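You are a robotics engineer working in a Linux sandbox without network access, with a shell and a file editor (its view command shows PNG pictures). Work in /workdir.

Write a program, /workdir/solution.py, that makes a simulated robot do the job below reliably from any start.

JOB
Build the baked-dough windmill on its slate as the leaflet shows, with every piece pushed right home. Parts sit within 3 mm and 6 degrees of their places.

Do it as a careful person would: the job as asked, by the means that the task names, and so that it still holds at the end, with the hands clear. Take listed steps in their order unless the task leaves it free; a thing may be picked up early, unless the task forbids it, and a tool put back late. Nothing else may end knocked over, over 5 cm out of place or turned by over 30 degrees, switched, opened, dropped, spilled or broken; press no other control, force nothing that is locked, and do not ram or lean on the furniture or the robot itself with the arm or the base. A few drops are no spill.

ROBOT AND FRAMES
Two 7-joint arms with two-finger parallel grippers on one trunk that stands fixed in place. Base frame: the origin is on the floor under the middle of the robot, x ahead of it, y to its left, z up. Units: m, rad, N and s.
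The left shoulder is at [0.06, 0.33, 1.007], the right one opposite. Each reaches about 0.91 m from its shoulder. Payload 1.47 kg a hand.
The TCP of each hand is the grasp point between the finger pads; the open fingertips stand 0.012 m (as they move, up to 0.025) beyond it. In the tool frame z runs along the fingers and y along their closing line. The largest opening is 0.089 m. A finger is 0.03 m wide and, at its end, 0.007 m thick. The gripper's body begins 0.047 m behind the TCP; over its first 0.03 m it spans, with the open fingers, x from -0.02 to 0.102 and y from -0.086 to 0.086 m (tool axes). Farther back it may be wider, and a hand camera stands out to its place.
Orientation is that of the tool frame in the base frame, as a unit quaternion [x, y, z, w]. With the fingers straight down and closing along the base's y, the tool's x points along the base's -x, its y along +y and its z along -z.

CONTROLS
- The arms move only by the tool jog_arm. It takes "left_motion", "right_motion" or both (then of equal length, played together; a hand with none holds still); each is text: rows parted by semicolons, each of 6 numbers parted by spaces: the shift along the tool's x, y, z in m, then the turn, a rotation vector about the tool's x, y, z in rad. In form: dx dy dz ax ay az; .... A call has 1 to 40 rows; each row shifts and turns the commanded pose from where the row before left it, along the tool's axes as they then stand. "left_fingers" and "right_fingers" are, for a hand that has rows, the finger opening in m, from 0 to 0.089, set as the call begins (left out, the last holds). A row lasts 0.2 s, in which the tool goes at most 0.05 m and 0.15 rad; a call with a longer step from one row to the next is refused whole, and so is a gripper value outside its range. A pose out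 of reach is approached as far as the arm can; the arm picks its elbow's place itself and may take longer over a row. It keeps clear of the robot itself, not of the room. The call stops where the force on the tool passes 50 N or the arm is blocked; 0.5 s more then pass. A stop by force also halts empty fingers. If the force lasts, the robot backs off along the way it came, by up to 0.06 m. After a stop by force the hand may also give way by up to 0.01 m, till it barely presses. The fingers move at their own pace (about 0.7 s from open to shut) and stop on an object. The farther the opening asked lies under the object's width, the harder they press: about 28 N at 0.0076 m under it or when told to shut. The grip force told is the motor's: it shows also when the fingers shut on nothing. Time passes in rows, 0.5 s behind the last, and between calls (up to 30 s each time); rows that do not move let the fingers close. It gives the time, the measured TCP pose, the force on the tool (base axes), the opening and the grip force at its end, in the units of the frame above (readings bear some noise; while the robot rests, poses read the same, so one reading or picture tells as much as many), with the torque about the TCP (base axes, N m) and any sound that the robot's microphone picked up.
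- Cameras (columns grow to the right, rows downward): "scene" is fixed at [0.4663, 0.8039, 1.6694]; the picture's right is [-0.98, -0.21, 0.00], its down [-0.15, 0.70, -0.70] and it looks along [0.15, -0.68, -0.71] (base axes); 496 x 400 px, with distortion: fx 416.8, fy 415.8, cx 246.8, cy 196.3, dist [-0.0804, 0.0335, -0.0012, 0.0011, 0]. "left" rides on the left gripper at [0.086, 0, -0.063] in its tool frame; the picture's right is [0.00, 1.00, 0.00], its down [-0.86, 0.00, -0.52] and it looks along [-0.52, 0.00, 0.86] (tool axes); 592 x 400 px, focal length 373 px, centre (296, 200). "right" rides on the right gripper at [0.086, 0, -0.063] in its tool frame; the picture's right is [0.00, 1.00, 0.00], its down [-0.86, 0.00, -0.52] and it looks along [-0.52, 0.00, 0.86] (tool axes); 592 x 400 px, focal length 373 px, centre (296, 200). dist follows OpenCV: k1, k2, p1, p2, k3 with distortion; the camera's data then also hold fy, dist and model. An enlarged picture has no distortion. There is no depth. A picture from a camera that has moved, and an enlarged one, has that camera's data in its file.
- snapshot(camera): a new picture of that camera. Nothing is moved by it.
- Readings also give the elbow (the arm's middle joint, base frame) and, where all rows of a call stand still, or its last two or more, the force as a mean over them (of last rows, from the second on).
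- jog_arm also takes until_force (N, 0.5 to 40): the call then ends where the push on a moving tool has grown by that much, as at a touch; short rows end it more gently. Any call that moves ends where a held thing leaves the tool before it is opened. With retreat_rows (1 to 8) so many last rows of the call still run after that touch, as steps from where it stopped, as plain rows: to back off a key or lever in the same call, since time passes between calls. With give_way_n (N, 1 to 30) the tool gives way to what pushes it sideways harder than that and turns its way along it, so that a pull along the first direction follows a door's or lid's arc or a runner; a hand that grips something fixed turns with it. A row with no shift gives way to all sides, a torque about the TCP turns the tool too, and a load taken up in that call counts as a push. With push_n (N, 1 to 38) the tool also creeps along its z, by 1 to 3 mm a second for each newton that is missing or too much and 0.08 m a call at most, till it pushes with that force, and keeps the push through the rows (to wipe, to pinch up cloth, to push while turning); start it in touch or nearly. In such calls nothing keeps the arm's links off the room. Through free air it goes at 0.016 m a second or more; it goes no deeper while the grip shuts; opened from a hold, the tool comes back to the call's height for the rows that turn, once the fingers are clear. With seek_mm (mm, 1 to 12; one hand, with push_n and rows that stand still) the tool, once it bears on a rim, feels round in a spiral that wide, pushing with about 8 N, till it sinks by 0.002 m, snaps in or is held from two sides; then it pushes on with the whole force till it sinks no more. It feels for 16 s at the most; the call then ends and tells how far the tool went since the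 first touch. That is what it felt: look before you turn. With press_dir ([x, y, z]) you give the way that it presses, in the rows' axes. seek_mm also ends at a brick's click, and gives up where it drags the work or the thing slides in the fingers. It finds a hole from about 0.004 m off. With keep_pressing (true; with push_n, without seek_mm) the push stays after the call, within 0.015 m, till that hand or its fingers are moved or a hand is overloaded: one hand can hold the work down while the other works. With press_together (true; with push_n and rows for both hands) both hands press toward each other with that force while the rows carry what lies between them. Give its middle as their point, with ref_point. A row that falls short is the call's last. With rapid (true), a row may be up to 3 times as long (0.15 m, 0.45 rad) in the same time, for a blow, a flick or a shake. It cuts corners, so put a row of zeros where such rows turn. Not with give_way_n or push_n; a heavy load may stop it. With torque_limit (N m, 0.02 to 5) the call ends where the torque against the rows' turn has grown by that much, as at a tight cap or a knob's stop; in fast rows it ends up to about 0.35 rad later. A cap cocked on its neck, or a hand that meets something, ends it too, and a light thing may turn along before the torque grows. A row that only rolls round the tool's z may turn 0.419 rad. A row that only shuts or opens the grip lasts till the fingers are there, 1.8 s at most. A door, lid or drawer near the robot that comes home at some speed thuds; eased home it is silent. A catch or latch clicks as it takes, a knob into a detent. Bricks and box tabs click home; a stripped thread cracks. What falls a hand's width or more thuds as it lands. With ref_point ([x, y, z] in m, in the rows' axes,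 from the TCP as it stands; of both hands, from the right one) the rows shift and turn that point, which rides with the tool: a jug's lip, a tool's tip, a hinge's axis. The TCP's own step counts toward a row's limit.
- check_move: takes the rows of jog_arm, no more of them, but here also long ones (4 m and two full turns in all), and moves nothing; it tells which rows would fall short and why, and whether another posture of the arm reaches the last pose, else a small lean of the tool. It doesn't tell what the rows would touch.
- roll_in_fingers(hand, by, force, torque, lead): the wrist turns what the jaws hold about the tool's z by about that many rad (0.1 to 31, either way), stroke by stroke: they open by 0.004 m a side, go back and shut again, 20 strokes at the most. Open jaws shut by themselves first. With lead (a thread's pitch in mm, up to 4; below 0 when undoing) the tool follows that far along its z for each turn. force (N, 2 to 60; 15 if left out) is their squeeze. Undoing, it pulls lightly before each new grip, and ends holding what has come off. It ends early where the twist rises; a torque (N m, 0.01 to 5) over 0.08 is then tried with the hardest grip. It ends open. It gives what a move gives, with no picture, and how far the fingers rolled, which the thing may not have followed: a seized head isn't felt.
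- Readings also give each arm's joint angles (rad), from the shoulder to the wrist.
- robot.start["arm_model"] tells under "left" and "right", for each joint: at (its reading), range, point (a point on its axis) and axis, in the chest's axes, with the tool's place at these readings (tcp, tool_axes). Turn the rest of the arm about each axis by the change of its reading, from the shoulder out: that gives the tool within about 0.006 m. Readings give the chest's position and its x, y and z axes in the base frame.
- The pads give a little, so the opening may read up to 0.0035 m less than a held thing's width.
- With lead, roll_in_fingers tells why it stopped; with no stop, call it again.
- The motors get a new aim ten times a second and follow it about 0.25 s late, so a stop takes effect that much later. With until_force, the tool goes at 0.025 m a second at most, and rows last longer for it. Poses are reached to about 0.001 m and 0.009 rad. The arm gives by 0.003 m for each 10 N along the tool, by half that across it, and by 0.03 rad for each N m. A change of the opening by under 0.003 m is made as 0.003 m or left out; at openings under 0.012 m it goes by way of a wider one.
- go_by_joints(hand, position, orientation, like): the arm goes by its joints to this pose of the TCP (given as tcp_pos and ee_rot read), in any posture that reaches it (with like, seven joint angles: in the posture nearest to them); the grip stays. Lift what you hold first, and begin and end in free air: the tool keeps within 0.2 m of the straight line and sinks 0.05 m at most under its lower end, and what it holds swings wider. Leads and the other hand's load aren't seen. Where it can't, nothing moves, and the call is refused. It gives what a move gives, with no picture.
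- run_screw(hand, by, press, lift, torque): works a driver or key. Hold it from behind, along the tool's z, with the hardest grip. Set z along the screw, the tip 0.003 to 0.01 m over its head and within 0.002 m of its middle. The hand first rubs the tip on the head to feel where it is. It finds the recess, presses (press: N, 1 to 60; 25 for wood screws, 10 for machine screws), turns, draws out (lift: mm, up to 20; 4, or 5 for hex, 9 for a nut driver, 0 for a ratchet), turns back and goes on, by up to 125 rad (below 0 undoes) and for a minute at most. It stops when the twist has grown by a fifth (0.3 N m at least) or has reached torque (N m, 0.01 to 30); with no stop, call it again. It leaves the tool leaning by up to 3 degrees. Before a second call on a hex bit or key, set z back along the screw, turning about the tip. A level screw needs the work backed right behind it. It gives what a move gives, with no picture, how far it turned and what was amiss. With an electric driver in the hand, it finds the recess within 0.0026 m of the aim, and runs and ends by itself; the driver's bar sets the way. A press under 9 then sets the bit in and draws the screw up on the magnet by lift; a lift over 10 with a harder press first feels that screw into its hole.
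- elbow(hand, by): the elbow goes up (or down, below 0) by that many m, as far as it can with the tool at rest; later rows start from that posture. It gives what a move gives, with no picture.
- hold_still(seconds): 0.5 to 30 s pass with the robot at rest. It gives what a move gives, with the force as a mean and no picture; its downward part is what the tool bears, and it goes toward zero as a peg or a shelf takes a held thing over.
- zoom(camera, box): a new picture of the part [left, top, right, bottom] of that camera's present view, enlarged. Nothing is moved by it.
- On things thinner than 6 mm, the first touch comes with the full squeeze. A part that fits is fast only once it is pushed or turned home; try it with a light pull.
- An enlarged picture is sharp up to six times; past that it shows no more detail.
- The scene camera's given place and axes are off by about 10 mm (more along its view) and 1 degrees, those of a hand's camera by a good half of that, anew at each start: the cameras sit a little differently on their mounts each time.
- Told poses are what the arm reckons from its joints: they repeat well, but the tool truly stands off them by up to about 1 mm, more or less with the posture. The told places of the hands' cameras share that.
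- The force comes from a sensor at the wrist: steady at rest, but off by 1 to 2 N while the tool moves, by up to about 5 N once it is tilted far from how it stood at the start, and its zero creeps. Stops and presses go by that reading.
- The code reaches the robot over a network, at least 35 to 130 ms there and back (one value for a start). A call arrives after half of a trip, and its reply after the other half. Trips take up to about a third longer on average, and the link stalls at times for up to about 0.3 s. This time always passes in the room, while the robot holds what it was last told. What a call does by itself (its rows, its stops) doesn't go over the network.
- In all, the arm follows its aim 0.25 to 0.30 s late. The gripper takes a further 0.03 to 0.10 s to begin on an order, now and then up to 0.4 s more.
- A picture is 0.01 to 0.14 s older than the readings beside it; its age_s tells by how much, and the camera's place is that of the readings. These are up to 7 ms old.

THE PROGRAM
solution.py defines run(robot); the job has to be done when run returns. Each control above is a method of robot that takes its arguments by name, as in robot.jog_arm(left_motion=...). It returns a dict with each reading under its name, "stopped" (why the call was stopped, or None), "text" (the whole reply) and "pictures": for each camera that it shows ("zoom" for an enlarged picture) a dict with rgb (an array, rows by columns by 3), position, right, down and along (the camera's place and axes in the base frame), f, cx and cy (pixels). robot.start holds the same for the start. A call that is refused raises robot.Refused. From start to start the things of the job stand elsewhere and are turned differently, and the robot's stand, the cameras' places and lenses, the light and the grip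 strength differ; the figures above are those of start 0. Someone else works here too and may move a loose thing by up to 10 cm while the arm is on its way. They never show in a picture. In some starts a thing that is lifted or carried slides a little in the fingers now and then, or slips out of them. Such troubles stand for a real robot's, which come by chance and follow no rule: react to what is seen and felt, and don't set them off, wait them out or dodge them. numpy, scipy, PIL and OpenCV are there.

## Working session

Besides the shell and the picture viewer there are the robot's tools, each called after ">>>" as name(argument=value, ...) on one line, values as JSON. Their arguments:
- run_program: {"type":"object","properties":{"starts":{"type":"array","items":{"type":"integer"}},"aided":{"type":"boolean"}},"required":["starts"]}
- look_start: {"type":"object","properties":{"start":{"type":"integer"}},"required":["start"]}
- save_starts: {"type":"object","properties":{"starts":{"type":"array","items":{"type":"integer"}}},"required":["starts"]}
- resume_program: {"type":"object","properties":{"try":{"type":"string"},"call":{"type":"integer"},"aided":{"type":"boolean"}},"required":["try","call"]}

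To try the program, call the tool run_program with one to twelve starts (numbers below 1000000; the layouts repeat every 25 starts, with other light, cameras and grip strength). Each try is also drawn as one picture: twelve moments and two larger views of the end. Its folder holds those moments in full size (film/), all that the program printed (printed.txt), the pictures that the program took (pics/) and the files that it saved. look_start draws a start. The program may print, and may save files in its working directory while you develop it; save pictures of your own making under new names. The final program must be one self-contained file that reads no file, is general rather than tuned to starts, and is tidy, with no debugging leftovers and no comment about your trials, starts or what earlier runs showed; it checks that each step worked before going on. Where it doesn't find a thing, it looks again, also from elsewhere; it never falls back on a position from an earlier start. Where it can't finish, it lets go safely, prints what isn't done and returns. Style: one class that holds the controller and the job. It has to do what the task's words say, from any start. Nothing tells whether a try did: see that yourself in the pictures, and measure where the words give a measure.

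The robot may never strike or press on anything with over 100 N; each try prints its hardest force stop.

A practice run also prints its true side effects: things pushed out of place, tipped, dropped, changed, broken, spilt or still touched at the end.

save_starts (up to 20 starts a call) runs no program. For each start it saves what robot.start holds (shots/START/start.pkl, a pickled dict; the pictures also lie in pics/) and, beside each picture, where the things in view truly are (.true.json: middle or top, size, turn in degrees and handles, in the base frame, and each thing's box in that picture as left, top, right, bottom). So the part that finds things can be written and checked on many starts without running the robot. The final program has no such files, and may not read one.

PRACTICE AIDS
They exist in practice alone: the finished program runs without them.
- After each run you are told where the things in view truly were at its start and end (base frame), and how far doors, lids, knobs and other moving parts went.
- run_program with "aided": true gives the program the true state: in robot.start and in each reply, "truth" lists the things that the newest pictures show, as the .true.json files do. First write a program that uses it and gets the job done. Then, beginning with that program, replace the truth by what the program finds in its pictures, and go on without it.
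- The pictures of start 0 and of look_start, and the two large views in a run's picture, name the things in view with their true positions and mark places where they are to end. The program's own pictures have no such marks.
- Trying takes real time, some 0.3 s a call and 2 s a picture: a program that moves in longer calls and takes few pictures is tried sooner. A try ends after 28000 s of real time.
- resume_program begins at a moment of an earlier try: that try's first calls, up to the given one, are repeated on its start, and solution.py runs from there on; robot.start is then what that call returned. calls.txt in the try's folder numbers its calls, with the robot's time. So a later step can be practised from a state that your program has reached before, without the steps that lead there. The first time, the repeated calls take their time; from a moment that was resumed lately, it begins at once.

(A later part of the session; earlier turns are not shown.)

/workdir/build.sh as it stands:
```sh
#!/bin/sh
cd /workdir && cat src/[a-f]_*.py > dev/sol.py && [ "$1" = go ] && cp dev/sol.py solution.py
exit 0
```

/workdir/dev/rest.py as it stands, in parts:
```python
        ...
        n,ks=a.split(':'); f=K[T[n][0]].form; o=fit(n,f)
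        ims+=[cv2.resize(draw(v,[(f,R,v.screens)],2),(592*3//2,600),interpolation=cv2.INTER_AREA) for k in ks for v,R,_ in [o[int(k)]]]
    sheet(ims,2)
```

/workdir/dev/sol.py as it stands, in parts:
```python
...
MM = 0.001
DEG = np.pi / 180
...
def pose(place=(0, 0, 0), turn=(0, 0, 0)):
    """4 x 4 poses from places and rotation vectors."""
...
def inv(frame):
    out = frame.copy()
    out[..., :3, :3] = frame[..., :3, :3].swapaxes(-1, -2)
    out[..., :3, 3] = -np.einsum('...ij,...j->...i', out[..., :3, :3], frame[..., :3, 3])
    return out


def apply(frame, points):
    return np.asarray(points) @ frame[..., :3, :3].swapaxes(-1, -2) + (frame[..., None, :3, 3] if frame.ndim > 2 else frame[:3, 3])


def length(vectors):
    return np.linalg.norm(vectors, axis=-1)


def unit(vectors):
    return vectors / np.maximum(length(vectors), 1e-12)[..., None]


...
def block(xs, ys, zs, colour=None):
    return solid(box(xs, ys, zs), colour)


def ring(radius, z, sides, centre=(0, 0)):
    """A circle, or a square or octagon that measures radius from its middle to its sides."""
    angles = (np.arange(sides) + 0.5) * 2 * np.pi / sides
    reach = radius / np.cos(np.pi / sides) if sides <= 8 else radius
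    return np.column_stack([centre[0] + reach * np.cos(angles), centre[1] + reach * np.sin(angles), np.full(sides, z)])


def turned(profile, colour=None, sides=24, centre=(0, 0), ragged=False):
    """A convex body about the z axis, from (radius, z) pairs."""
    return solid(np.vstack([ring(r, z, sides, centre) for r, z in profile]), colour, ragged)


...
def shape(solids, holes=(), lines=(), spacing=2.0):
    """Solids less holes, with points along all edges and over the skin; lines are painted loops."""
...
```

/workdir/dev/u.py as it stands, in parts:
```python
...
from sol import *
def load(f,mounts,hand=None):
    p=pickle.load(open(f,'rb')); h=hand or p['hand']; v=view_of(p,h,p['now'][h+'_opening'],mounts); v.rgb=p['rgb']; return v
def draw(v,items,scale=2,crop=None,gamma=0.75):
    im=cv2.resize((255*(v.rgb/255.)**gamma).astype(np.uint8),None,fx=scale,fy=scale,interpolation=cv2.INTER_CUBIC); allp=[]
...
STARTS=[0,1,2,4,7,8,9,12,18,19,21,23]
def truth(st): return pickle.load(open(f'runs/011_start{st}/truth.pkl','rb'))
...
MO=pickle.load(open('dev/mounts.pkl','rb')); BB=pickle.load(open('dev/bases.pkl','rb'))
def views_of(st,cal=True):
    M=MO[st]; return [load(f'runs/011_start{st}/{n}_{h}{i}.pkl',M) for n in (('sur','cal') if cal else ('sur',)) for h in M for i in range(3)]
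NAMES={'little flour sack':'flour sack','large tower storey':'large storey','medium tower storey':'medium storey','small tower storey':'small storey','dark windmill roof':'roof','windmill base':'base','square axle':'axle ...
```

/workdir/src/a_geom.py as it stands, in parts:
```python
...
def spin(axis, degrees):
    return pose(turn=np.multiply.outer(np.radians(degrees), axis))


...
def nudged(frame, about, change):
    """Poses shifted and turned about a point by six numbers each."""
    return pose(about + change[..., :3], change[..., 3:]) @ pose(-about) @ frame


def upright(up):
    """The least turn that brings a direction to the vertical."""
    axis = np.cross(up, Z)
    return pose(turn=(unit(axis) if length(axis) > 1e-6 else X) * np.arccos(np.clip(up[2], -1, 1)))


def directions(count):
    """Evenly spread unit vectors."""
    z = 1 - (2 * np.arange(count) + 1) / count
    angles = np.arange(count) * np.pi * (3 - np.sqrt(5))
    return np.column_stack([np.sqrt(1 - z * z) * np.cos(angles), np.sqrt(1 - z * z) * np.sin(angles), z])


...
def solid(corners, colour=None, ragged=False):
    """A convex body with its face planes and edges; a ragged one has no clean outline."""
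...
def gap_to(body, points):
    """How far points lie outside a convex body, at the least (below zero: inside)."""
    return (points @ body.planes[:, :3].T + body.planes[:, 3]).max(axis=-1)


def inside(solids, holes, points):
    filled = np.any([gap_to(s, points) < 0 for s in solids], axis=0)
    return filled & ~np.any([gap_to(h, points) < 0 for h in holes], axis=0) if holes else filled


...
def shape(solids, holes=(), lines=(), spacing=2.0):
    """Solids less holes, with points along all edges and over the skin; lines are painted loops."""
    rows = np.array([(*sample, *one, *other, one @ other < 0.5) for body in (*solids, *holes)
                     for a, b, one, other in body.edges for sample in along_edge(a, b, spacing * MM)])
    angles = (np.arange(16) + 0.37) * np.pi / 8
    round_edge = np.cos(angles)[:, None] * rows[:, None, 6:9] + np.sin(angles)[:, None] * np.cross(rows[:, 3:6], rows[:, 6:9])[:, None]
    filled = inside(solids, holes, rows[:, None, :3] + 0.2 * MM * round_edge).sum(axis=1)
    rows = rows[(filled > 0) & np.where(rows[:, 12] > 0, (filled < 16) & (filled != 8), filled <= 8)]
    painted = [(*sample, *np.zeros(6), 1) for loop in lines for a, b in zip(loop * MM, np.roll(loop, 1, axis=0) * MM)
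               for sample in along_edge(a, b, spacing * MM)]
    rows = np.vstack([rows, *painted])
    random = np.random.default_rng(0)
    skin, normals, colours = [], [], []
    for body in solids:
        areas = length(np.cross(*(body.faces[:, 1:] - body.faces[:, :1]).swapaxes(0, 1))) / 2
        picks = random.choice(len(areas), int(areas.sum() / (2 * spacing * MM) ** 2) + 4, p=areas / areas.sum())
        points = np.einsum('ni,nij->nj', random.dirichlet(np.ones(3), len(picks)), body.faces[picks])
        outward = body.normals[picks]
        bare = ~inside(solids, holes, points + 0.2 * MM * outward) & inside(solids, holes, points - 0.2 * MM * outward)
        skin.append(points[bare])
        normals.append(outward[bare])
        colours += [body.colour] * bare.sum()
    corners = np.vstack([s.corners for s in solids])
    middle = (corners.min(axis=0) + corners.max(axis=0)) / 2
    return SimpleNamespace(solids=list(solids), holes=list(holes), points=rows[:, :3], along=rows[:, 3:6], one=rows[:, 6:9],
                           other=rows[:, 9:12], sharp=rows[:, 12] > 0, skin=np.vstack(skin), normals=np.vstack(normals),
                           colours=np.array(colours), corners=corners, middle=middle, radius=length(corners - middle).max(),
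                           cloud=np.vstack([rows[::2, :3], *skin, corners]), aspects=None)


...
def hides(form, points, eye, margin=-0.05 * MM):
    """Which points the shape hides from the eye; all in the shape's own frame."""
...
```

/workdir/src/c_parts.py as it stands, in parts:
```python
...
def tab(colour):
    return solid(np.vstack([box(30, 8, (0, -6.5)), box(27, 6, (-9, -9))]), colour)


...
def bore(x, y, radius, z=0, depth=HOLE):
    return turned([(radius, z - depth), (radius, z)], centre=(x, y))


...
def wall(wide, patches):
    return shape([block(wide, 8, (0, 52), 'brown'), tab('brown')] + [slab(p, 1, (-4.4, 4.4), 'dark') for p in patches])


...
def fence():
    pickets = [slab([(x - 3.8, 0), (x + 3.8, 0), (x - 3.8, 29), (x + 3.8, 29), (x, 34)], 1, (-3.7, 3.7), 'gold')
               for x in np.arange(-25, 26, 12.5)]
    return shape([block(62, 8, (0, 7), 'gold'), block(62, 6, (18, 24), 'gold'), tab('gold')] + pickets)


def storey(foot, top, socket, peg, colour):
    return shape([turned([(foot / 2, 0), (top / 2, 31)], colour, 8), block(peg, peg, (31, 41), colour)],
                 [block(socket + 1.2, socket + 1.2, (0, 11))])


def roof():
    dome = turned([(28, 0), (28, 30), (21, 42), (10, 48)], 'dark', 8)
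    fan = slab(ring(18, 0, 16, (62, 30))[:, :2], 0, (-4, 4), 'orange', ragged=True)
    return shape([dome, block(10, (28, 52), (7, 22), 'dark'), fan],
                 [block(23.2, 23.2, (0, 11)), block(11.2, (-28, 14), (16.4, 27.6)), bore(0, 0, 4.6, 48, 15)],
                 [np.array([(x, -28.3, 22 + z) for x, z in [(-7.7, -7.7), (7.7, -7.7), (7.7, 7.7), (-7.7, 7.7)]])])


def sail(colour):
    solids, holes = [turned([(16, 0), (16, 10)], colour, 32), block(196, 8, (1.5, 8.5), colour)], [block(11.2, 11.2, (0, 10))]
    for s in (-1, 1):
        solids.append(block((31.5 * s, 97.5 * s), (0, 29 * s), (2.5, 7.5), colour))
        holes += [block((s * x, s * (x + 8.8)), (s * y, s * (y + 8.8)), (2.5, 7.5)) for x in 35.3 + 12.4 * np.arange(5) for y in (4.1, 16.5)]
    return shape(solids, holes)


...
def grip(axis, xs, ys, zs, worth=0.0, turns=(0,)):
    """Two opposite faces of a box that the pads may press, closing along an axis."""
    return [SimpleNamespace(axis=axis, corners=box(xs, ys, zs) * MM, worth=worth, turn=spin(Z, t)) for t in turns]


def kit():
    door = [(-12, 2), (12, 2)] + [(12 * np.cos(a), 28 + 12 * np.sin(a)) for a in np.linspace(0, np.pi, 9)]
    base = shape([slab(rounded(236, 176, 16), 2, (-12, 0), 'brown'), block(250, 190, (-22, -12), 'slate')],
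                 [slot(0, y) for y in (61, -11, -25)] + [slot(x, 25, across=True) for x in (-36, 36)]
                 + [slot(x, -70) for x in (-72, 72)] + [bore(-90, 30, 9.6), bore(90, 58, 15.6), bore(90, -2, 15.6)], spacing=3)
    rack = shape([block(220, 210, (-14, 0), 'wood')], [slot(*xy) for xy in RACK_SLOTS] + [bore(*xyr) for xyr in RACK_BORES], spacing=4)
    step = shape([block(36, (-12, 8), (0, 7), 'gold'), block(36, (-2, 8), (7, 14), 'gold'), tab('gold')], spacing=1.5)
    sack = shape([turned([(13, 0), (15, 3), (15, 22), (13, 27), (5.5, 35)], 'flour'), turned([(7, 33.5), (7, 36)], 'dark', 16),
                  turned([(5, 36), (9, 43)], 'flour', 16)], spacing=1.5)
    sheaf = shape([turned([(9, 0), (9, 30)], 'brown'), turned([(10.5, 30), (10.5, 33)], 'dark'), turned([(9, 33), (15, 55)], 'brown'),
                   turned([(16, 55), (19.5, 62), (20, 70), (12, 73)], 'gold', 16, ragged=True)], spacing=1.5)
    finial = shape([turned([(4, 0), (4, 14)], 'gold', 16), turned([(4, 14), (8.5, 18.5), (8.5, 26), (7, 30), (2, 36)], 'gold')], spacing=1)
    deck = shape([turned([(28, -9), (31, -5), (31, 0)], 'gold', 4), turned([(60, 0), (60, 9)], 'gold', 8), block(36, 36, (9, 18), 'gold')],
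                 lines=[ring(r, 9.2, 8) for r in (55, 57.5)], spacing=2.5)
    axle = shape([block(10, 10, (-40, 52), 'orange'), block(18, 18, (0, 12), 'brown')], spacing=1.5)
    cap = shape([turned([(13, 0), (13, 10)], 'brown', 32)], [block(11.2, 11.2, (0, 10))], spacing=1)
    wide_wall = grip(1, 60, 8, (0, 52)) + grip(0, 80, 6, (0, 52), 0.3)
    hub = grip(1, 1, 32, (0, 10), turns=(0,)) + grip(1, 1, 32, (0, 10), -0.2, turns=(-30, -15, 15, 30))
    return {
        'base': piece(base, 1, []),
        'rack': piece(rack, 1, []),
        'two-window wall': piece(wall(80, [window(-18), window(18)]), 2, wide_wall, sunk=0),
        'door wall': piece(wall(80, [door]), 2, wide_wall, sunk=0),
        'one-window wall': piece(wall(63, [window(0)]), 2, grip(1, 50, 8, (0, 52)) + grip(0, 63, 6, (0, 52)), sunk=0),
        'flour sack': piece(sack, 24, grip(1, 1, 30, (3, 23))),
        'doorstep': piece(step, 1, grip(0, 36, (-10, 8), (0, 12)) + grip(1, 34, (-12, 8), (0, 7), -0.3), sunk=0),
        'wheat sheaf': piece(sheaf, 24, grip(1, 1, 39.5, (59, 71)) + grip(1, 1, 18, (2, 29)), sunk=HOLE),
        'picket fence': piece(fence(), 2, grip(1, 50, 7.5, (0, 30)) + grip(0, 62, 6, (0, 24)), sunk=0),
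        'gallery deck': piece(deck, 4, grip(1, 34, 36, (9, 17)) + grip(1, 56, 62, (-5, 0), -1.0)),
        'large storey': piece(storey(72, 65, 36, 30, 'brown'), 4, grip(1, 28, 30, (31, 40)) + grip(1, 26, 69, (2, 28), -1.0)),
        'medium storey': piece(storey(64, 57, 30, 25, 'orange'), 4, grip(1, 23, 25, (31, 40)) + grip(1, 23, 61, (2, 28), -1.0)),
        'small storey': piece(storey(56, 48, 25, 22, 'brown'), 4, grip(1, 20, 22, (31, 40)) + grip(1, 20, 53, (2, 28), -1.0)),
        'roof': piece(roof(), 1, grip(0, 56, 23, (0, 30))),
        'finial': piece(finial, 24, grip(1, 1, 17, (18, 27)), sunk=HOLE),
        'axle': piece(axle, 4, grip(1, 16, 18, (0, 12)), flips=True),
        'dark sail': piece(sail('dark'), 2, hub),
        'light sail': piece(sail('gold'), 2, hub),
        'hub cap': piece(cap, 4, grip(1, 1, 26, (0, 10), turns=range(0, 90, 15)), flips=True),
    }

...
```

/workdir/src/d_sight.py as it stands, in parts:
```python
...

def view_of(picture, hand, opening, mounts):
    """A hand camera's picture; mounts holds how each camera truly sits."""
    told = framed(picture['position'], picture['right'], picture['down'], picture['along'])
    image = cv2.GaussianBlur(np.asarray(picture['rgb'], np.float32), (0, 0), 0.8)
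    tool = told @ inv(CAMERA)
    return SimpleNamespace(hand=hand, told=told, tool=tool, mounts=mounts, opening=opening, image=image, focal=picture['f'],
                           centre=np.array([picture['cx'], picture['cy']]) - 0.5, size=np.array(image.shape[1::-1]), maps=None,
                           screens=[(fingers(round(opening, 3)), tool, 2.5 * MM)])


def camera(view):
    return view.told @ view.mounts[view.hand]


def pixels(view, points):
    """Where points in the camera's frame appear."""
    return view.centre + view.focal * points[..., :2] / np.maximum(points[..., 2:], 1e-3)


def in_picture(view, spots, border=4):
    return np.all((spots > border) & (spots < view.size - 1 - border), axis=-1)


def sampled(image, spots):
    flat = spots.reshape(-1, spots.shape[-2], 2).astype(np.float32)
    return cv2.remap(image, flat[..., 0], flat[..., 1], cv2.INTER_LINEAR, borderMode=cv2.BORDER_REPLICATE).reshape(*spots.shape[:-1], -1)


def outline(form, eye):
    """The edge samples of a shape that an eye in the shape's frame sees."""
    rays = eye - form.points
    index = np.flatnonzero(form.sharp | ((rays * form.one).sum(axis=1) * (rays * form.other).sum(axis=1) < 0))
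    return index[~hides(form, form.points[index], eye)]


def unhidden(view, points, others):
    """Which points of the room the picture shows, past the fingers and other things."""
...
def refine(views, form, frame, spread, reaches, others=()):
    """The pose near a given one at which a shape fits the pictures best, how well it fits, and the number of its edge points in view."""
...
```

```bash
cd /workdir; python - <<'E'
s=open('src/c_parts.py').read()
def rep(a,b):
    global s
    assert a in s,a
    s=s.replace(a,b)
rep('''def storey(foot, top, socket, peg, colour):
    return shape([turned([(foot / 2, 0), (top / 2, 31)], colour, 8), block(peg, peg, (31, 41), colour)],
                 [block(socket + 1.2, socket + 1.2, (0, 11))])''','''def peg(wide, foot, colour):
    return turned([(wide / 2, foot), (wide / 2, foot + 8.5), (wide / 2 - 1.5, foot + 11)], colour, 4)


def storey(foot, socket, wide, colour):
    return shape([turned([(foot / 2 - 0.2, 0.2), (foot / 2 - 4.1, 29.8)], colour, 8), peg(wide, 29.8, colour)],
                 [block(socket + 1.2, socket + 1.2, (0.2, 12))])''')
rep("storey(72, 65, 36, 30, 'brown'), 4, grip(1, 28, 30, (31, 40))","storey(72, 36, 30, 'brown'), 4, grip(1, 28, 30, (30, 38.5))")
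rep("storey(64, 57, 30, 25, 'orange'), 4, grip(1, 23, 25, (31, 40))","storey(64, 30, 25, 'orange'), 4, grip(1, 23, 25, (30, 38.5))")
rep("storey(56, 48, 25, 22, 'brown'), 4, grip(1, 20, 22, (31, 40))","storey(56, 25, 22, 'brown'), 4, grip(1, 20, 22, (30, 38.5))")
rep("(28, 0), (28, 30), (21, 42), (10, 48)","(28, 0), (28, 29.8), (20, 41), (10, 47.4)")
rep("block(10, (28, 52), (7, 22), 'dark')","block(14, (28, 59.6), (9.2, 23), 'dark')")
rep("0, (-4, 4), 'orange'","0, (-6, 6), 'orange'")
rep("block(23.2, 23.2, (0, 11)), block(11.2, (-28, 14), (16.4, 27.6)), bore(0, 0, 4.6, 48, 15)]","block(23.2, 23.2, (0, 12)), block(11.2, (-28, 16), (14.4, 25.6)), bore(0, 0, 4.5, 47.4, 15)]")
rep("[np.array([(x, -28.3, 22 + z) for x, z in [(-7.7, -7.7), (7.7, -7.7), (7.7, 7.7), (-7.7, 7.7)]])])","[np.insert(ring(half, 0, 4, (0, 20))[:, :2], 1, -28.4, axis=1) for half in (6.4, 7.7)])")
rep("turned([(60, 0), (60, 9)], 'gold', 8), block(36, 36, (9, 18), 'gold')]","turned([(59.8, 0), (59.8, 7)], 'gold', 8), peg(36, 7, 'gold')]")
rep("ring(r, 9.2, 8) for r in (55, 57.5)","ring(r, 7.4, 8) for r in (54.5, 57.5)")
rep("grip(1, 34, 36, (9, 17))","grip(1, 34, 36, (7, 15.5))")
rep("block(10, 10, (-40, 52), 'orange'), block(18, 18, (0, 12), 'brown')]","turned([(3.5, -42), (4.9, -39.5), (4.9, 51.5), (3.5, 54)], 'orange', 4), block(17.6, 17.6, (0.2, 11.8), 'brown')]")
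rep("block(196, 8, (1.5, 8.5), colour)","block(196, 7.5, (1.8, 8.2), colour)")
rep("block((31.5 * s, 97.5 * s), (0, 29 * s), (2.5, 7.5), colour)","block((31 * s, 97 * s), (0, 28.8 * s), (2.8, 7.2), colour)")
rep("(2.5, 7.5)) for x in 35.3 + 12.4 * np.arange(5) for y in (4.1, 16.5)]","(2.8, 7.2)) for x in 34.8 + 12.45 * np.arange(5) for y in (4.3, 16.7)]")
rep("turned([(16, 0), (16, 10)], colour, 32)","turned([(15.8, 0.1), (15.8, 9.9)], colour, 32)")
rep("block(220, 210, (-14, 0), 'wood')","block(208, 199, (-14, 0), 'wood')")
rep("(13, 27), (5.5, 35)], 'flour'), turned([(7, 33.5), (7, 36)], 'dark', 16)","(13, 26.5), (5, 33.5)], 'flour'), turned([(7.2, 33.5), (7.2, 37)], 'dark', 16)")
rep("(15, 22)","(15, 23)"); rep("turned([(5, 36), (9, 43)], 'flour', 16)","turned([(5, 36), (9.5, 42.8)], 'flour', 16)")
rep("(8.5, 18.5), (8.5, 26), (7, 30), (2, 36)","(8.5, 18), (8.5, 26.5), (2, 36)")
rep("block(wide, 8, (0, 52), 'brown')","block(wide - 0.8, 7.6, (0, 51.8), 'brown')"); rep("(-4.4, 4.4)","(-4.1, 4.1)")
rep("(x - 3.8, 0), (x + 3.8, 0), (x - 3.8, 29), (x + 3.8, 29), (x, 34)], 1, (-3.7, 3.7)","(x - 3.4, 0), (x + 3.4, 0), (x - 3.4, 29), (x + 3.4, 29), (x, 33.6)], 1, (-3.6, 3.6)")
rep("block(62, 8, (0, 7), 'gold'), block(62, 6, (18, 24), 'gold')","block(61, 8, (0, 6), 'gold'), block(61, 5.5, (18.2, 25), 'gold')")
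open('src/c_parts.py','w').write(s)
E
./build.sh; sed -i 's/ims+=\[cv2.resize(draw(v,\[(f,R,v.screens)\],2),(592\*3\/\/2,600)/ims+=[cv2.resize(draw(v,[(f,R,v.screens)],2),(592,400)/; s/sheet(ims,2)/sheet(ims,3)/' dev/rest.py; python dev/rest.py axle:1 cap:1 step:012 rack:01 sack:2 finial:2 sheaf:12 fence:1 | sed 's/np.float64//g'
```

```text
axle [ 0.4062 -0.0237  0.7613] [(0.7), (0.74), (0.79), (0.78)]
cap [0.413  0.1695 0.7521] [(0.36), (0.42), (0.41), (0.45)]
step [0.3895 0.4334 0.7608] [(0.28), (0.22), (0.22)]
rack [0.4998 0.3112 0.7658] [(0.42), (0.5), (0.46)]
sack [0.4792 0.1399 0.7529] [(0.39), (0.46), (0.43), (0.44)]
finial [0.578  0.2852 0.7564] [(0.52), (0.45), (0.4), (0.3)]
sheaf [0.5783 0.2293 0.7561] [(0.0), (0.45), (0.46), (0.46)]
fence [0.4742 0.256  0.7667] [(0.44), (0.41), (0.4)]
```

View /workdir/dev/v.png

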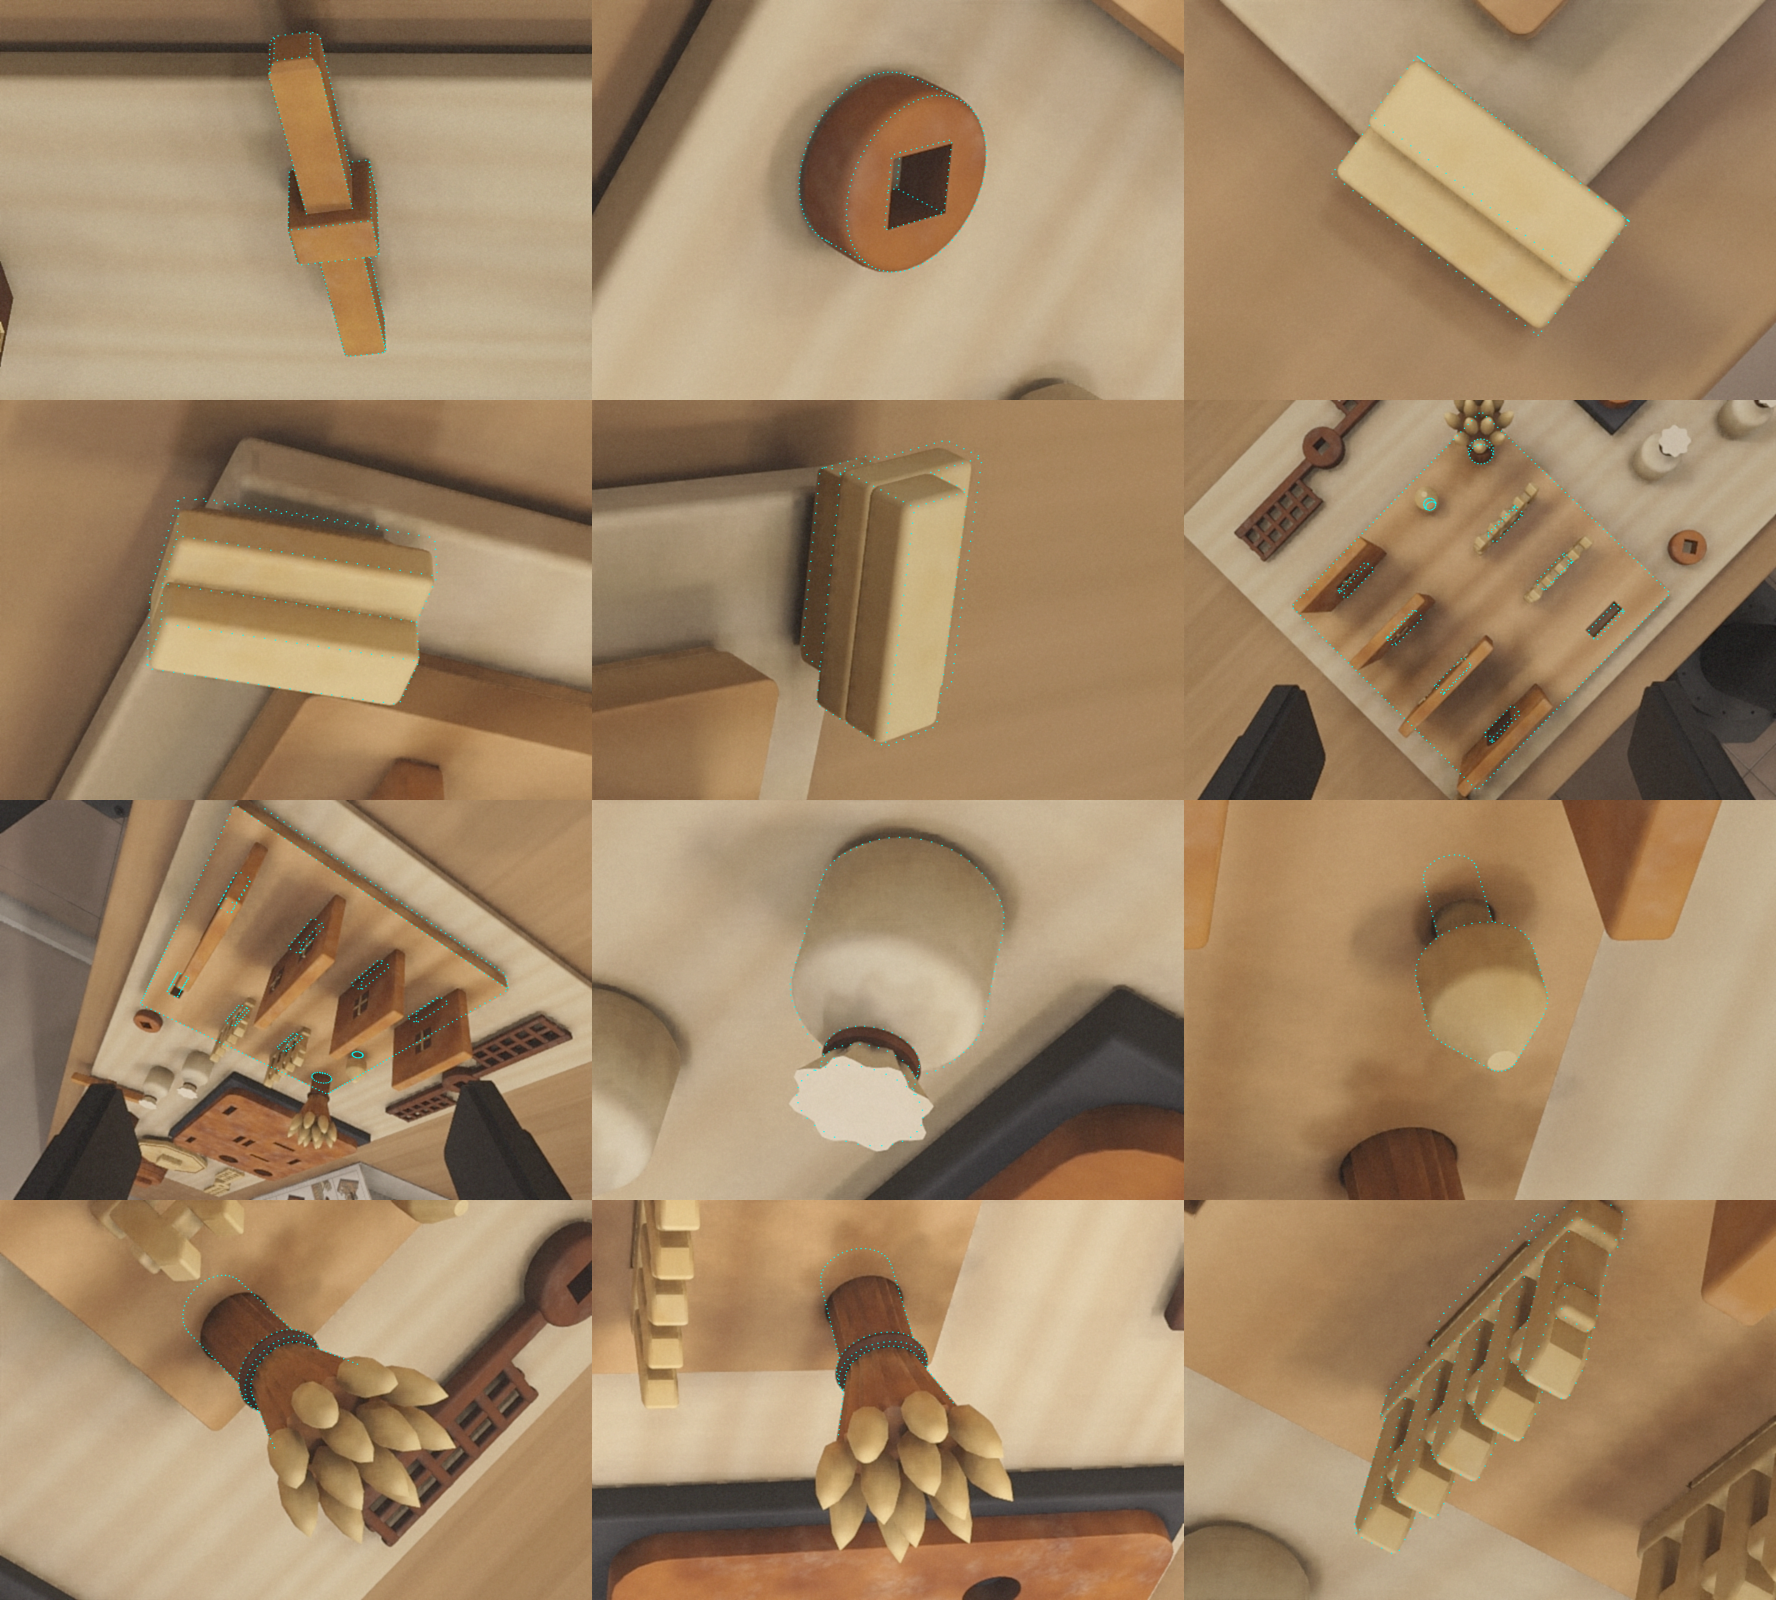

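```bash
cd /workdir; python - <<'E'
s=open('src/c_parts.py').read()
def rep(a,b):
    global s
    assert a in s,a
    s=s.replace(a,b)
rep("block(36, (-12, 8), (0, 7), 'gold'), block(36, (-2, 8), (7, 14), 'gold'), tab('gold')]","block(35.5, (-11.6, 7.6), (0, 6.6), 'gold'), block(35.5, (-2.2, 7.6), (6.6, 13.4), 'gold'), tab('gold')]")
rep("turned([(13, 0), (13, 10)], 'brown', 32)], [block(11.2, 11.2, (0, 10))]","turned([(13, 0.2), (13, 9.8)], 'brown', 32)], [block(11.2, 11.2, (0.2, 9.8))]")
rep("[block(11.2, 11.2, (0, 10))]\n    for s","[block(11.2, 11.2, (0.1, 9.9))]\n    for s")
open('src/c_parts.py','w').write(s)
E
./build.sh
cat > dev/t2.py <<'E'
from u import *
from collections import defaultdict
K=kit(); D=defaultdict(list)
for st in STARTS:
    V=views_of(st); items=[]
    for t in truth(st):
        n=NAMES.get(t['name'],t['name']); f=K[n].form
        if t['tilt']>5: continue
        items.append((n,pose(t['centre'],[0,0,t['yaw']*DEG])@pose(-f.middle)))
    B=items[0][1]
    ref={}
    for h in ('left','right'):
        c=[];b=[]
        for v in V[6:]:
            if v.hand==h:
                f=K['base'].form; p=apply(B,f.skin[(f.colours=='brown')&(f.normals[:,2]>.9)]); p=p[unhidden(v,p,v.screens)]; c.append(sampled(v.image,pixels(v,apply(inv(camera(v)),p))))
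                p=apply(B,np.array([(x,y,-.022) for x in np.arange(-.13,.13,.005) for y in(-.11,-.12)])) if st not in(7,23) else apply(B,np.array([(x,y,-.022) for y in np.arange(-.09,.09,.005) for x in(-.14,.14)])); p=p[unhidden(v,p,v.screens)]; b.append(sampled(v.image,pixels(v,apply(inv(camera(v)),p))))
        ref[h]=np.median(np.vstack(c),0); D['board'].append(np.log(np.median(np.vstack(b),0)+5)[None]-np.log(ref[h]+5)); print(st,h,ref[h].round(),np.median(np.vstack(b),0).round())
    for n,P in items:
        f=K[n].form; oth=[(K[m].form,Q,1*MM) for m,Q in items if Q is not P and length((Q-P)[:3,3])<.15]
        for v in V:
            p=apply(P,f.skin); ok=(unit(camera(v)[:3,3]-p)*(f.normals@P[:3,:3].T)).sum(1)>.4; ok[ok]=unhidden(v,p[ok],v.screens+oth+[(f,P,-.05*MM)])
            if ok.sum()<5: continue
            c=np.log(sampled(v.image,pixels(v,apply(inv(camera(v)),p[ok])))+5)-np.log(ref[v.hand]+5)
            for k in set(f.colours[ok]): D[n+'/'+k].append(c[f.colours[ok]==k])
for k,c in D.items():
    c=np.vstack(c); q=np.column_stack([c.mean(1),c[:,0]-c[:,1],c[:,1]-c[:,2]]); print(f'{k:24}',len(c),*[np.percentile(q[:,i],[10,50,90]).round(2) for i in range(3)])
E
python dev/t2.py
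```

```text
0 left [116.  68.  37.] [142. 122.  92.]
0 right [128.  74.  41.] [160. 136. 103.]
1 left [135.  79.  47.] [164. 139. 107.]
1 right [134.  80.  46.] [161. 140. 108.]
2 left [127.  75.  42.] [154. 131.  96.]
2 right [124.  75.  44.] [150. 133. 104.]
4 left [135.  80.  46.] [169. 144. 111.]
4 right [131.  82.  48.] [168. 152. 121.]
7 left [152.  93.  54.] [179. 159. 124.]
7 right [152.  94.  53.] [181. 161. 125.]
8 left [114.  69.  40.] [140. 122.  94.]
8 right [131.  79.  47.] [172. 153. 119.]
9 left [139.  83.  45.] [168. 143. 103.]
9 right [148.  86.  51.] [187. 157. 121.]
12 left [124.  71.  41.] [155. 129. 101.]
12 right [126.  75.  44.] [155. 138. 107.]
18 left [162.  98.  60.] [201. 176. 142.]
18 right [152.  93.  55.] [188. 166. 129.]
19 left [125.  86.  56.] [155. 152. 129.]
19 right [119.  72.  43.] [147. 129. 103.]
21 left [126.  76.  43.] [153. 131.  97.]
21 right [132.  76.  43.] [161. 133. 100.]
23 left [135.  77.  46.] [165. 136. 107.]
23 right [130.  73.  42.] [159. 130. 102.]
board                    24 [0.49 0.52 0.54] [-0.36 -0.35 -0.34] [-0.27 -0.25 -0.23]
base/slate               9564 [-0.91 -0.53  0.05] [-0.45 -0.36 -0.11] [-0.48 -0.33 -0.19]
base/brown               87581 [-0.27  0.01  0.15] [-0.06  0.    0.07] [-0.1   0.    0.09]
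door wall/brown          655 [-0.48  0.13  0.33] [-0.14 -0.08  0.08] [-0.03  0.11  0.21]
two-window wall/dark     197 [-0.78 -0.45  0.01] [-0.22 -0.06  0.06] [-0.1  -0.02  0.08]
two-window wall/brown    2633 [-0.55 -0.22  0.26] [-0.11  0.02  0.08] [-0.01  0.12  0.21]
one-window wall/brown    2343 [-0.63  0.01  0.28] [-0.13 -0.06  0.08] [-0.12  0.07  0.2 ]
picket fence/gold        3393 [-0.27  0.09  0.47] [-0.29 -0.22 -0.15] [-0.08 -0.    0.08]
flour sack/dark          315 [-0.53  0.28  0.72] [-0.41 -0.37 -0.26] [-0.34 -0.28 -0.17]
flour sack/flour         13664 [-0.01  0.54  0.8 ] [-0.42 -0.37 -0.28] [-0.35 -0.27 -0.12]
one-window wall/dark     51 [-0.82 -0.61 -0.24] [-0.17 -0.09  0.04] [-0.14 -0.08  0.  ]
wheat sheaf/dark         388 [-1.   -0.77 -0.45] [-0.17 -0.03  0.04] [-0.28 -0.17 -0.04]
wheat sheaf/gold         4412 [-0.54  0.06  0.49] [-0.32 -0.23 -0.12] [-0.17 -0.02  0.05]
wheat sheaf/brown        1711 [-0.91 -0.62 -0.03] [-0.18 -0.06  0.04] [-0.19 -0.1  -0.02]
gallery deck/gold        22848 [0.11 0.48 0.61] [-0.34 -0.31 -0.22] [-0.14 -0.08  0.  ]
large storey/brown       5766 [-0.57 -0.3  -0.05] [-0.03  0.04  0.09] [-0.13 -0.02  0.06]
medium storey/orange     3387 [-0.55 -0.2   0.05] [-0.1  -0.03  0.02] [-0.09  0.08  0.17]
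small storey/brown       4603 [-0.63 -0.26  0.02] [-0.06  0.02  0.08] [-0.17 -0.02  0.08]
roof/dark                9072 [-0.91 -0.57 -0.31] [-0.19 -0.05  0.03] [-0.29 -0.22 -0.14]
roof/orange              1649 [-0.48 -0.03  0.29] [-0.22 -0.05  0.05] [-0.14  0.08  0.22]
doorstep/gold            597 [0.1  0.45 0.66] [-0.35 -0.31 -0.24] [-0.13 -0.08 -0.  ]
finial/gold              164 [-0.3   0.31  0.51] [-0.31 -0.25 -0.12] [-0.08 -0.03  0.06]
```

```bash
cd /workdir; sed -i "s/'orange'/'brown'/g" src/c_parts.py; cat > src/e_hunt.py <<'E'


# ---------------------------------------------------------------- finding things

# Brightness, red over green and green over blue (logarithms) against the dough of the base, with their spreads.
COLOURS = {'brown': [(-0.15, 0.0, 0.03), (0.5, 0.09, 0.13)], 'gold': [(0.3, -0.28, -0.04), (0.45, 0.08, 0.08)],
           'dark': [(-0.65, -0.06, -0.2), (0.35, 0.13, 0.1)], 'flour': [(0.55, -0.38, -0.28), (0.45, 0.08, 0.11)],
           'slate': [(-0.6, -0.42, -0.38), (0.45, 0.13, 0.15)], 'wood': [(0.25, -0.17, -0.07), (0.4, 0.09, 0.09)]}
USUAL_DOUGH = np.array([135.0, 80.0, 46.0])
ASPECTS = directions(160).astype(np.float32)
UNKNOWN = 0.4
RANDOM = np.random.default_rng(0)


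def tint(rgb, dough):
    red, green, blue = np.moveaxis(np.log((rgb + 5) / (dough + 5)), -1, 0)
    return np.stack([(red + green + blue) / 3, red - green, green - blue], axis=-1)


def colour_match(tints, colour):
    mean, spread = np.array(COLOURS[colour], np.float32)
    return np.exp(-0.25 * (((tints - mean) / spread) ** 2).sum(axis=-1) ** 1.5)


def shadow_of(view, others):
    """The part of a picture that the fingers and other things take up."""
    mask = np.zeros(view.size[::-1], np.uint8)
    for form, frame, margin in [*view.screens, *others]:
        for body in form.solids:
            points = apply(inv(camera(view)) @ frame, body.corners)
            if points[:, 2].min() > 0.01:
                hull = cv2.convexHull(pixels(view, points).round().astype(np.int32))
                cv2.fillConvexPoly(mask, hull, 1)
                cv2.polylines(mask, [hull], True, 1, max(1, round(2 * margin * view.focal / points[:, 2].mean())))
    mask[[0, -1]] = mask[:, [0, -1]] = 1
    return mask > 0


def evidence(view, others, slack):
    """Maps of a picture: edges in eight directions, spread by slack pixels, then the kit's colours."""
    if view.maps is None:
        slopes = [cv2.Sobel(view.image, cv2.CV_32F, *axis) / 8 for axis in ((1, 0), (0, 1))]
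        across = np.array([length(-np.sin(a) * slopes[0] + np.cos(a) * slopes[1]) for a in np.arange(8, dtype=np.float32) * np.pi / 8])
        contrast = np.maximum(across - np.roll(across, 4, axis=0), 1e-3) / (view.image.mean(axis=2) + 30)
        tints = tint(view.image, view.lenses[view.hand].dough)
        view.maps = np.array([*(1 / (1 + (0.06 / contrast) ** 2)), *(colour_match(tints, c) for c in COLOURS)], np.float16)
    maps = view.maps.astype(np.float32)
    disc = cv2.getStructuringElement(cv2.MORPH_ELLIPSE, (2 * round(0.7 * slack) + 1,) * 2)
    for edges in maps[:8]:
        near = cv2.GaussianBlur(cv2.dilate(edges, disc), (0, 0), 0.5 * slack)
        edges[:] = 1.15 * near - 0.4 * cv2.blur(near, (round(5 * slack) + 6,) * 2)
    maps[:, shadow_of(view, others)] = UNKNOWN
    return maps - UNKNOWN


def aspects(form):
    """For each direction of view, a fixed number of the edge points and coloured points that a shape shows."""
    if form.aspects is None:
        rows = []
        for way in ASPECTS:
            eye = form.middle + 0.3 * way
            edge = outline(form, eye)
            face = np.flatnonzero((form.normals @ way > 0.1) & ~hides(form, form.skin, eye))
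            edge, face = (index[np.searchsorted(np.cumsum(weights) / weights.sum(), (np.arange(count) + 0.5) / count)] if len(index) else
                          np.zeros(count, int) for index, weights, count in
                          ((edge, length(np.cross(form.along[edge], way)) + 1e-6, 48), (face, form.normals[face] @ way, 16)))
            rows.append((np.vstack([form.points[edge], form.skin[face]]), form.along[edge], [8 + list(COLOURS).index(c) for c in form.colours[face]]))
        form.aspects = [np.array(part, kind) for part, kind in zip(zip(*rows), (np.float32, np.float32, int))]
    return form.aspects


def looked_up(maps, layers, spots):
    columns, rows = (np.clip(spots[..., k] + 0.5, 0, maps.shape[2 - k] - 1).astype(int) for k in (0, 1))
    return maps[layers, rows, columns]


def likeness(view, maps, form, frames):
    """How much a picture speaks for (above zero) or against a shape at each of many poses."""
    points, along, layers = aspects(form)
    local = (inv(camera(view)) @ frames).astype(np.float32)
    middles = apply(local, form.middle[None].astype(np.float32))[:, 0]
    marks = np.zeros(len(frames))
    shown = np.flatnonzero(in_picture(view, pixels(view, middles), -0.7 * form.radius * view.focal / np.maximum(middles[:, 2:], 0.05)))
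    for rows in np.array_split(shown, len(shown) // 4000 + 1):
        which = (-np.einsum('nij,ni->nj', local[rows, :3, :3], middles[rows]) @ ASPECTS.T).argmax(axis=1)
        placed, ways = apply(local[rows], points[which]), along[which] @ local[rows, :3, :3].swapaxes(1, 2)
        ways = ways[..., :2] * placed[:, :48, 2:] - placed[:, :48, :2] * ways[..., 2:]
        slant = np.rint(np.arctan2(ways[..., 1], ways[..., 0]) * np.float32(8 / np.pi)).astype(int) % 8
        found = looked_up(maps, np.hstack([slant, layers[which]]), pixels(view, placed))
        edges, colours = found[:, :48].mean(axis=1), found[:, 48:].mean(axis=1)
        marks[rows] = 0.4 * edges + 0.2 * colours + 0.4 * np.minimum(edges, colours)
    return marks


def grain(form):
    """The step in which a shape is looked for."""
    return np.clip(form.radius / 8, 2.5 * MM, 6 * MM)


def slack_of(view, place, step):
    return np.clip(0.6 * step * view.focal / length(camera(view)[:3, 3] - place), 1.2, 12)


def unlike(kind, frames, count, apart):
    """The first few poses of which no two put the piece in nearly the same place."""
    kept, probes = [], kind.form.middle + kind.form.radius * np.vstack([0 * X, X, Y, Z]) * 0.7
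    for _ in range(count):
        if len(frames):
            kept.append(frames[0])
            gaps = length(apply(frames, probes)[:, None] - apply(frames[0] @ kind.alike, probes)).max(axis=2).min(axis=1)
            frames = frames[gaps > apart]
    return np.array(kept)


def search(views, kind, frames, spread, others):
    """The poses, best first with their marks, that grow out of many guesses when they are laid on the pictures."""
    form, step, spread = kind.form, grain(kind.form), np.asarray(spread)
    for share, count in ((1, 40), (0.5, 16), (0.25, 6)):
        place = frames[:, :3, 3].mean(axis=0)
        marks = sum(likeness(view, evidence(view, others, slack_of(view, place, share * step)), form, frames) for view in views)
        best = unlike(kind, frames[np.argsort(-marks)[:3000]], count, step * 1.5)
        jitter = RANDOM.normal(size=(len(best), 60, 6)) * np.minimum(spread, 0.5 * share * step / np.array([1, 1, 1, *[form.radius] * 3]))
        frames = np.vstack([best, *nudged(best[:, None], apply(best, form.middle[None]), jitter)])
    reach = max(2.5, 0.6 * max(slack_of(view, best[0, :3, 3], step) for view in views))
    fits = [refine(views, form, frame, np.minimum(spread, [3 * MM] * 3 + [0.15] * 3), (reach, 0.7 * reach, 2, 1.5), others) for frame in best]
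    return sorted(((colouring(views, form, frame, others) * mark, frame) for frame, mark, _ in fits), key=lambda fit: -fit[0])


def colours_seen(view, form, frame, others):
    """The picture's colours on the skin of a shape, and the colours that it has there."""
    points = apply(frame, form.skin)
    seen = (unit(camera(view)[:3, 3] - points) * (form.normals @ frame[:3, :3].T)).sum(axis=1) > 0.3
    seen[seen] = unhidden(view, points[seen], [*view.screens, *others, (form, frame, -0.05 * MM)])
    spots = pixels(view, apply(inv(camera(view)), points[seen]))
    return sampled(view.image, spots) if len(spots) else np.zeros((0, 3)), form.colours[seen]


def colouring(views, form, frame, others):
    """How well the colours fit (0 to 1)."""
    marks = [[0]]
    for view in views:
        rgb, colours = colours_seen(view, form, frame, others)
        marks += [colour_match(tint(rgb[colours == c], view.lenses[view.hand].dough), c) for c in set(colours)]
    return min(1, np.concatenate(marks).mean() / 0.6)


def stances(form, alike):
    """The turns in which a shape rests on a flat top."""
    filling = RANDOM.uniform(form.corners.min(axis=0), form.corners.max(axis=0), (20000, 3))
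    centre = filling[inside(form.solids, form.holes, filling)].mean(axis=0)
    hull, ups = solid(form.corners / MM), []
    for plane in hull.planes:
        foot = centre - (plane[:3] @ centre + plane[3]) * plane[:3]
        if gap_to(hull, foot) < 0.02 * MM and all((alike[:, :3, :3] @ -plane[:3] @ up).max() < np.cos(8 * DEG) for up in ups):
            ups.append(-plane[:3])
    return [upright(up) for up in ups]


def headings(kind, stance):
    """A stance turned every way about the vertical, as finely as the search needs."""
    folds = max(1, np.sum(kind.alike[:, :3, :3] @ stance[2, :3] @ stance[2, :3] > 0.999))
    count = int(np.ceil(2 * np.pi / folds * length(apply(stance, kind.form.corners - kind.form.middle)[:, :2]).max() / (1.3 * grain(kind.form))))
    return spin(Z, np.arange(count) * 360 / folds / count) @ stance


def lying(views, kind, turns, spots, ground, others):
    """Poses of a piece, in given turns, resting at those spots where the pictures show its colour."""
    form, step = kind.form, grain(kind.form)
    names, counts = np.unique(form.colours, return_counts=True)
    layers = [8 + list(COLOURS).index(name) for name in names[counts > 0.2 * counts.sum()]]
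    lifts = -apply(turns, form.corners - form.middle)[..., 2].min(axis=1)
    middles, marks = np.column_stack([spots, ground(spots) + np.median(lifts)]), 0
    for view in views:
        slack = slack_of(view, middles.mean(axis=0), step)
        maps = evidence(view, others, slack)
        near = cv2.dilate(cv2.blur(maps[layers].max(axis=0), (round(2 * slack),) * 2), np.ones((round(5 * slack),) * 2, np.uint8))
        near[[0, -1]] = near[:, [0, -1]] = 0
        marks = marks + looked_up(near[None], 0, pixels(view, apply(inv(camera(view)), middles)))
    spots = spots[np.argsort(-marks)[:max(1, min(np.sum(marks > 0.1), 250000 // len(turns)))]]
    frames = np.repeat((turns @ pose(-form.middle))[:, None], len(spots), axis=1)
    for row in frames:
        feet = apply(row[0], form.feet)
        feet = feet[np.argsort(feet[:, 2])[:max(4, min(24, np.sum(feet[:, 2] < feet[:, 2].min() + 13 * MM)))]]
        row[:, :3, 3] += np.column_stack([spots, (ground(spots[:, None] + feet[:, :2]) - feet[:, 2]).max(axis=1)])
    return frames.reshape(-1, 4, 4)
E
python - <<'E'
s=open('/workdir/src/d_sight.py').read()
s=s.replace("def view_of(picture, hand, opening, mounts):","def view_of(picture, hand, opening, lenses):").replace("mounts holds how each camera truly sits.","lenses holds how each camera truly sits and how it shows the dough.").replace("mounts=mounts","lenses=lenses").replace("view.mounts[view.hand]","view.lenses[view.hand].mount")
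s=s.replace("centre=np.array([picture['cx'], picture['cy']]) - 0.5","centre=np.float32([picture['cx'], picture['cy']]) - 0.5")
open('/workdir/src/d_sight.py','w').write(s)
s=open('/workdir/src/a_geom.py').read()
s=s.replace("corners=corners, middle=middle,","corners=corners, feet=corners[ConvexHull(corners).vertices], middle=middle,")
s=s.replace("return pose(about + change[..., :3], change[..., 3:]) @ pose(-about) @ frame","return pose(about + change[..., :3], change[..., 3:]) @ pose(-about) @ frame")
open('/workdir/src/a_geom.py','w').write(s)
s=open('/workdir/dev/u.py').read()
s=s.replace("def load(f,mounts,hand=None):\n","def load(f,mounts,hand=None):\n    if not isinstance(mounts['left'],SimpleNamespace): mounts={h:SimpleNamespace(mount=m,dough=USUAL_DOUGH) for h,m in mounts.items()}\n")
s=s.replace("M=MO[st]; return [","M={h:SimpleNamespace(mount=m,dough=USUAL_DOUGH) for h,m in MO[st].items()}; return [")
open('/workdir/dev/u.py','w').write(s)
E
sed -i 's/\[a-f\]_/[a-h]_/' build.sh; ./build.sh
cat > dev/t2.py <<'E'
from u import *
K=kit()
for n,k in K.items():
    t=time.time(); S=stances(k.form,k.alike); a=time.time(); aspects(k.form); print(n,[s[2,:3].round(2).tolist() for s in S],[len(headings(k,s)) for s in S],round(a-t,2),round(time.time()-a,2))
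E
python dev/t2.py
```

```text
base [[0.0, 0.0, 1.0], [0.0, 0.0, -1.0]] [127, 127] 0.02 1.64
rack [[1.0, 0.0, 0.0], [-0.0, 1.0, 0.0], [0.0, 0.0, 1.0], [0.0, 0.0, -1.0], [-0.0, -1.0, 0.0], [-1.0, 0.0, 0.0]] [81, 84, 116, 116, 84, 81] 0.02 0.65
two-window wall [[1.0, 0.0, 0.0], [0.0, 1.0, 0.0], [0.0, 0.0, 1.0], [0.0, 0.0, -1.0]] [25, 41, 17, 17] 0.01 0.18
door wall [[1.0, 0.0, 0.0], [-0.0, 1.0, 0.0], [0.0, 0.0, 1.0], [0.0, 0.0, -1.0]] [25, 41, 17, 17] 0.01 0.15
one-window wall [[1.0, 0.0, 0.0], [0.46, 0.0, 0.89], [0.0, 1.0, 0.0], [0.0, 0.0, 1.0], [0.0, 0.0, -1.0]] [28, 37, 39, 14, 14] 0.01 0.13
flour sack [[1.0, 0.0, 0.0], [0.0, 0.0, 1.0], [0.0, 0.0, -1.0]] [39, 1, 1] 0.02 0.16
doorstep [[1.0, 0.0, 0.0], [0.92, -0.0, 0.39], [-0.0, 1.0, 0.0], [0.0, 0.72, 0.69], [-0.0, 0.59, -0.81], [0.0, 0.0, 1.0], [0.0, 0.0, -1.0], [-0.0, -0.89, 0.46], [-0.0, -1.0, 0.0], [-0.92, 0.0, 0.39], [-1.0, 0.0, 0.0]] [25, 34, 36, 34, 39, 34, 34, 39, 36, 34, 25] 0.01 0.11
wheat sheaf [[0.99, -0.0, 0.16], [0.0, 0.0, 1.0], [0.0, 0.0, -1.0]] [39, 1, 1] 0.02 0.27
picket fence [[1.0, 0.0, 0.0], [0.89, 0.0, -0.46], [0.8, 0.0, -0.59], [-0.0, 1.0, -0.01], [0.0, 0.0, 1.0], [0.0, 0.0, -1.0]] [26, 36, 38, 39, 18, 18] 0.01 0.26
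gallery deck [[1.0, -0.0, 0.0], [0.71, 0.71, -0.0], [0.0, 0.0, 1.0], [0.0, 0.0, -1.0]] [49, 49, 14, 14] 0.01 0.2
large storey [[0.99, 0.0, -0.13], [0.7, 0.7, -0.13], [0.51, -0.0, -0.86], [0.46, 0.46, -0.76], [0.0, 0.0, 1.0], [0.0, 0.0, -1.0]] [38, 38, 39, 39, 9, 9] 0.01 0.15
medium storey [[0.99, 0.0, -0.13], [0.7, 0.7, -0.13], [0.55, -0.0, -0.84], [0.47, 0.47, -0.75], [0.0, 0.0, 1.0], [0.0, 0.0, -1.0]] [38, 38, 39, 39, 9, 9] 0.01 0.14
small storey [[0.99, -0.0, -0.13], [0.7, 0.7, -0.13], [0.61, -0.0, -0.79], [0.51, 0.51, -0.69], [0.0, 0.0, 1.0], [0.0, 0.0, -1.0]] [38, 38, 39, 39, 9, 9] 0.01 0.12
roof [[1.0, -0.0, 0.0], [0.95, -0.31, 0.0], [0.81, -0.0, -0.58], [0.71, 0.71, -0.0], [0.58, 0.58, -0.58], [0.53, -0.03, -0.85], [0.0, 0.0, -1.0], [0.0, 1.0, 0.0], [0.0, 0.0, 1.0], [-0.53, -0.03, -0.85], [-0.58, 0.58, -0.58], [-0.71, 0.71, -0.0], [-0.79, -0.12, -0.6], [-0.95, -0.31, 0.0], [-1.0, 0.0, 0.0]] [48, 49, 49, 42, 48, 47, 45, 30, 45, 47, 48, 42, 48, 49, 48] 0.01 0.34
finial [[1.0, -0.0, 0.0], [0.0, 0.0, 1.0], [0.0, 0.0, -1.0]] [36, 1, 1] 0.01 0.1
axle [[1.0, 0.0, 0.0], [0.0, 0.0, 1.0]] [20, 3] 0.0 0.09
dark sail [[1.0, 0.0, 0.0], [0.19, -0.98, 0.0], [0.0, 0.0, 1.0], [0.0, 0.0, -1.0]] [24, 82, 41, 41] 0.03 1.33
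light sail [[1.0, 0.0, 0.0], [0.19, -0.98, 0.0], [0.0, 0.0, 1.0], [0.0, 0.0, -1.0]] [24, 82, 41, 41] 0.03 1.43
hub cap [[1.0, -0.0, 0.0], [0.98, 0.2, 0.0], [0.92, 0.38, -0.0], [0.83, 0.56, 0.0], [0.71, 0.71, 0.0], [0.0, 0.0, 1.0]] [14, 27, 27, 27, 14, 7] 0.01 0.1
```

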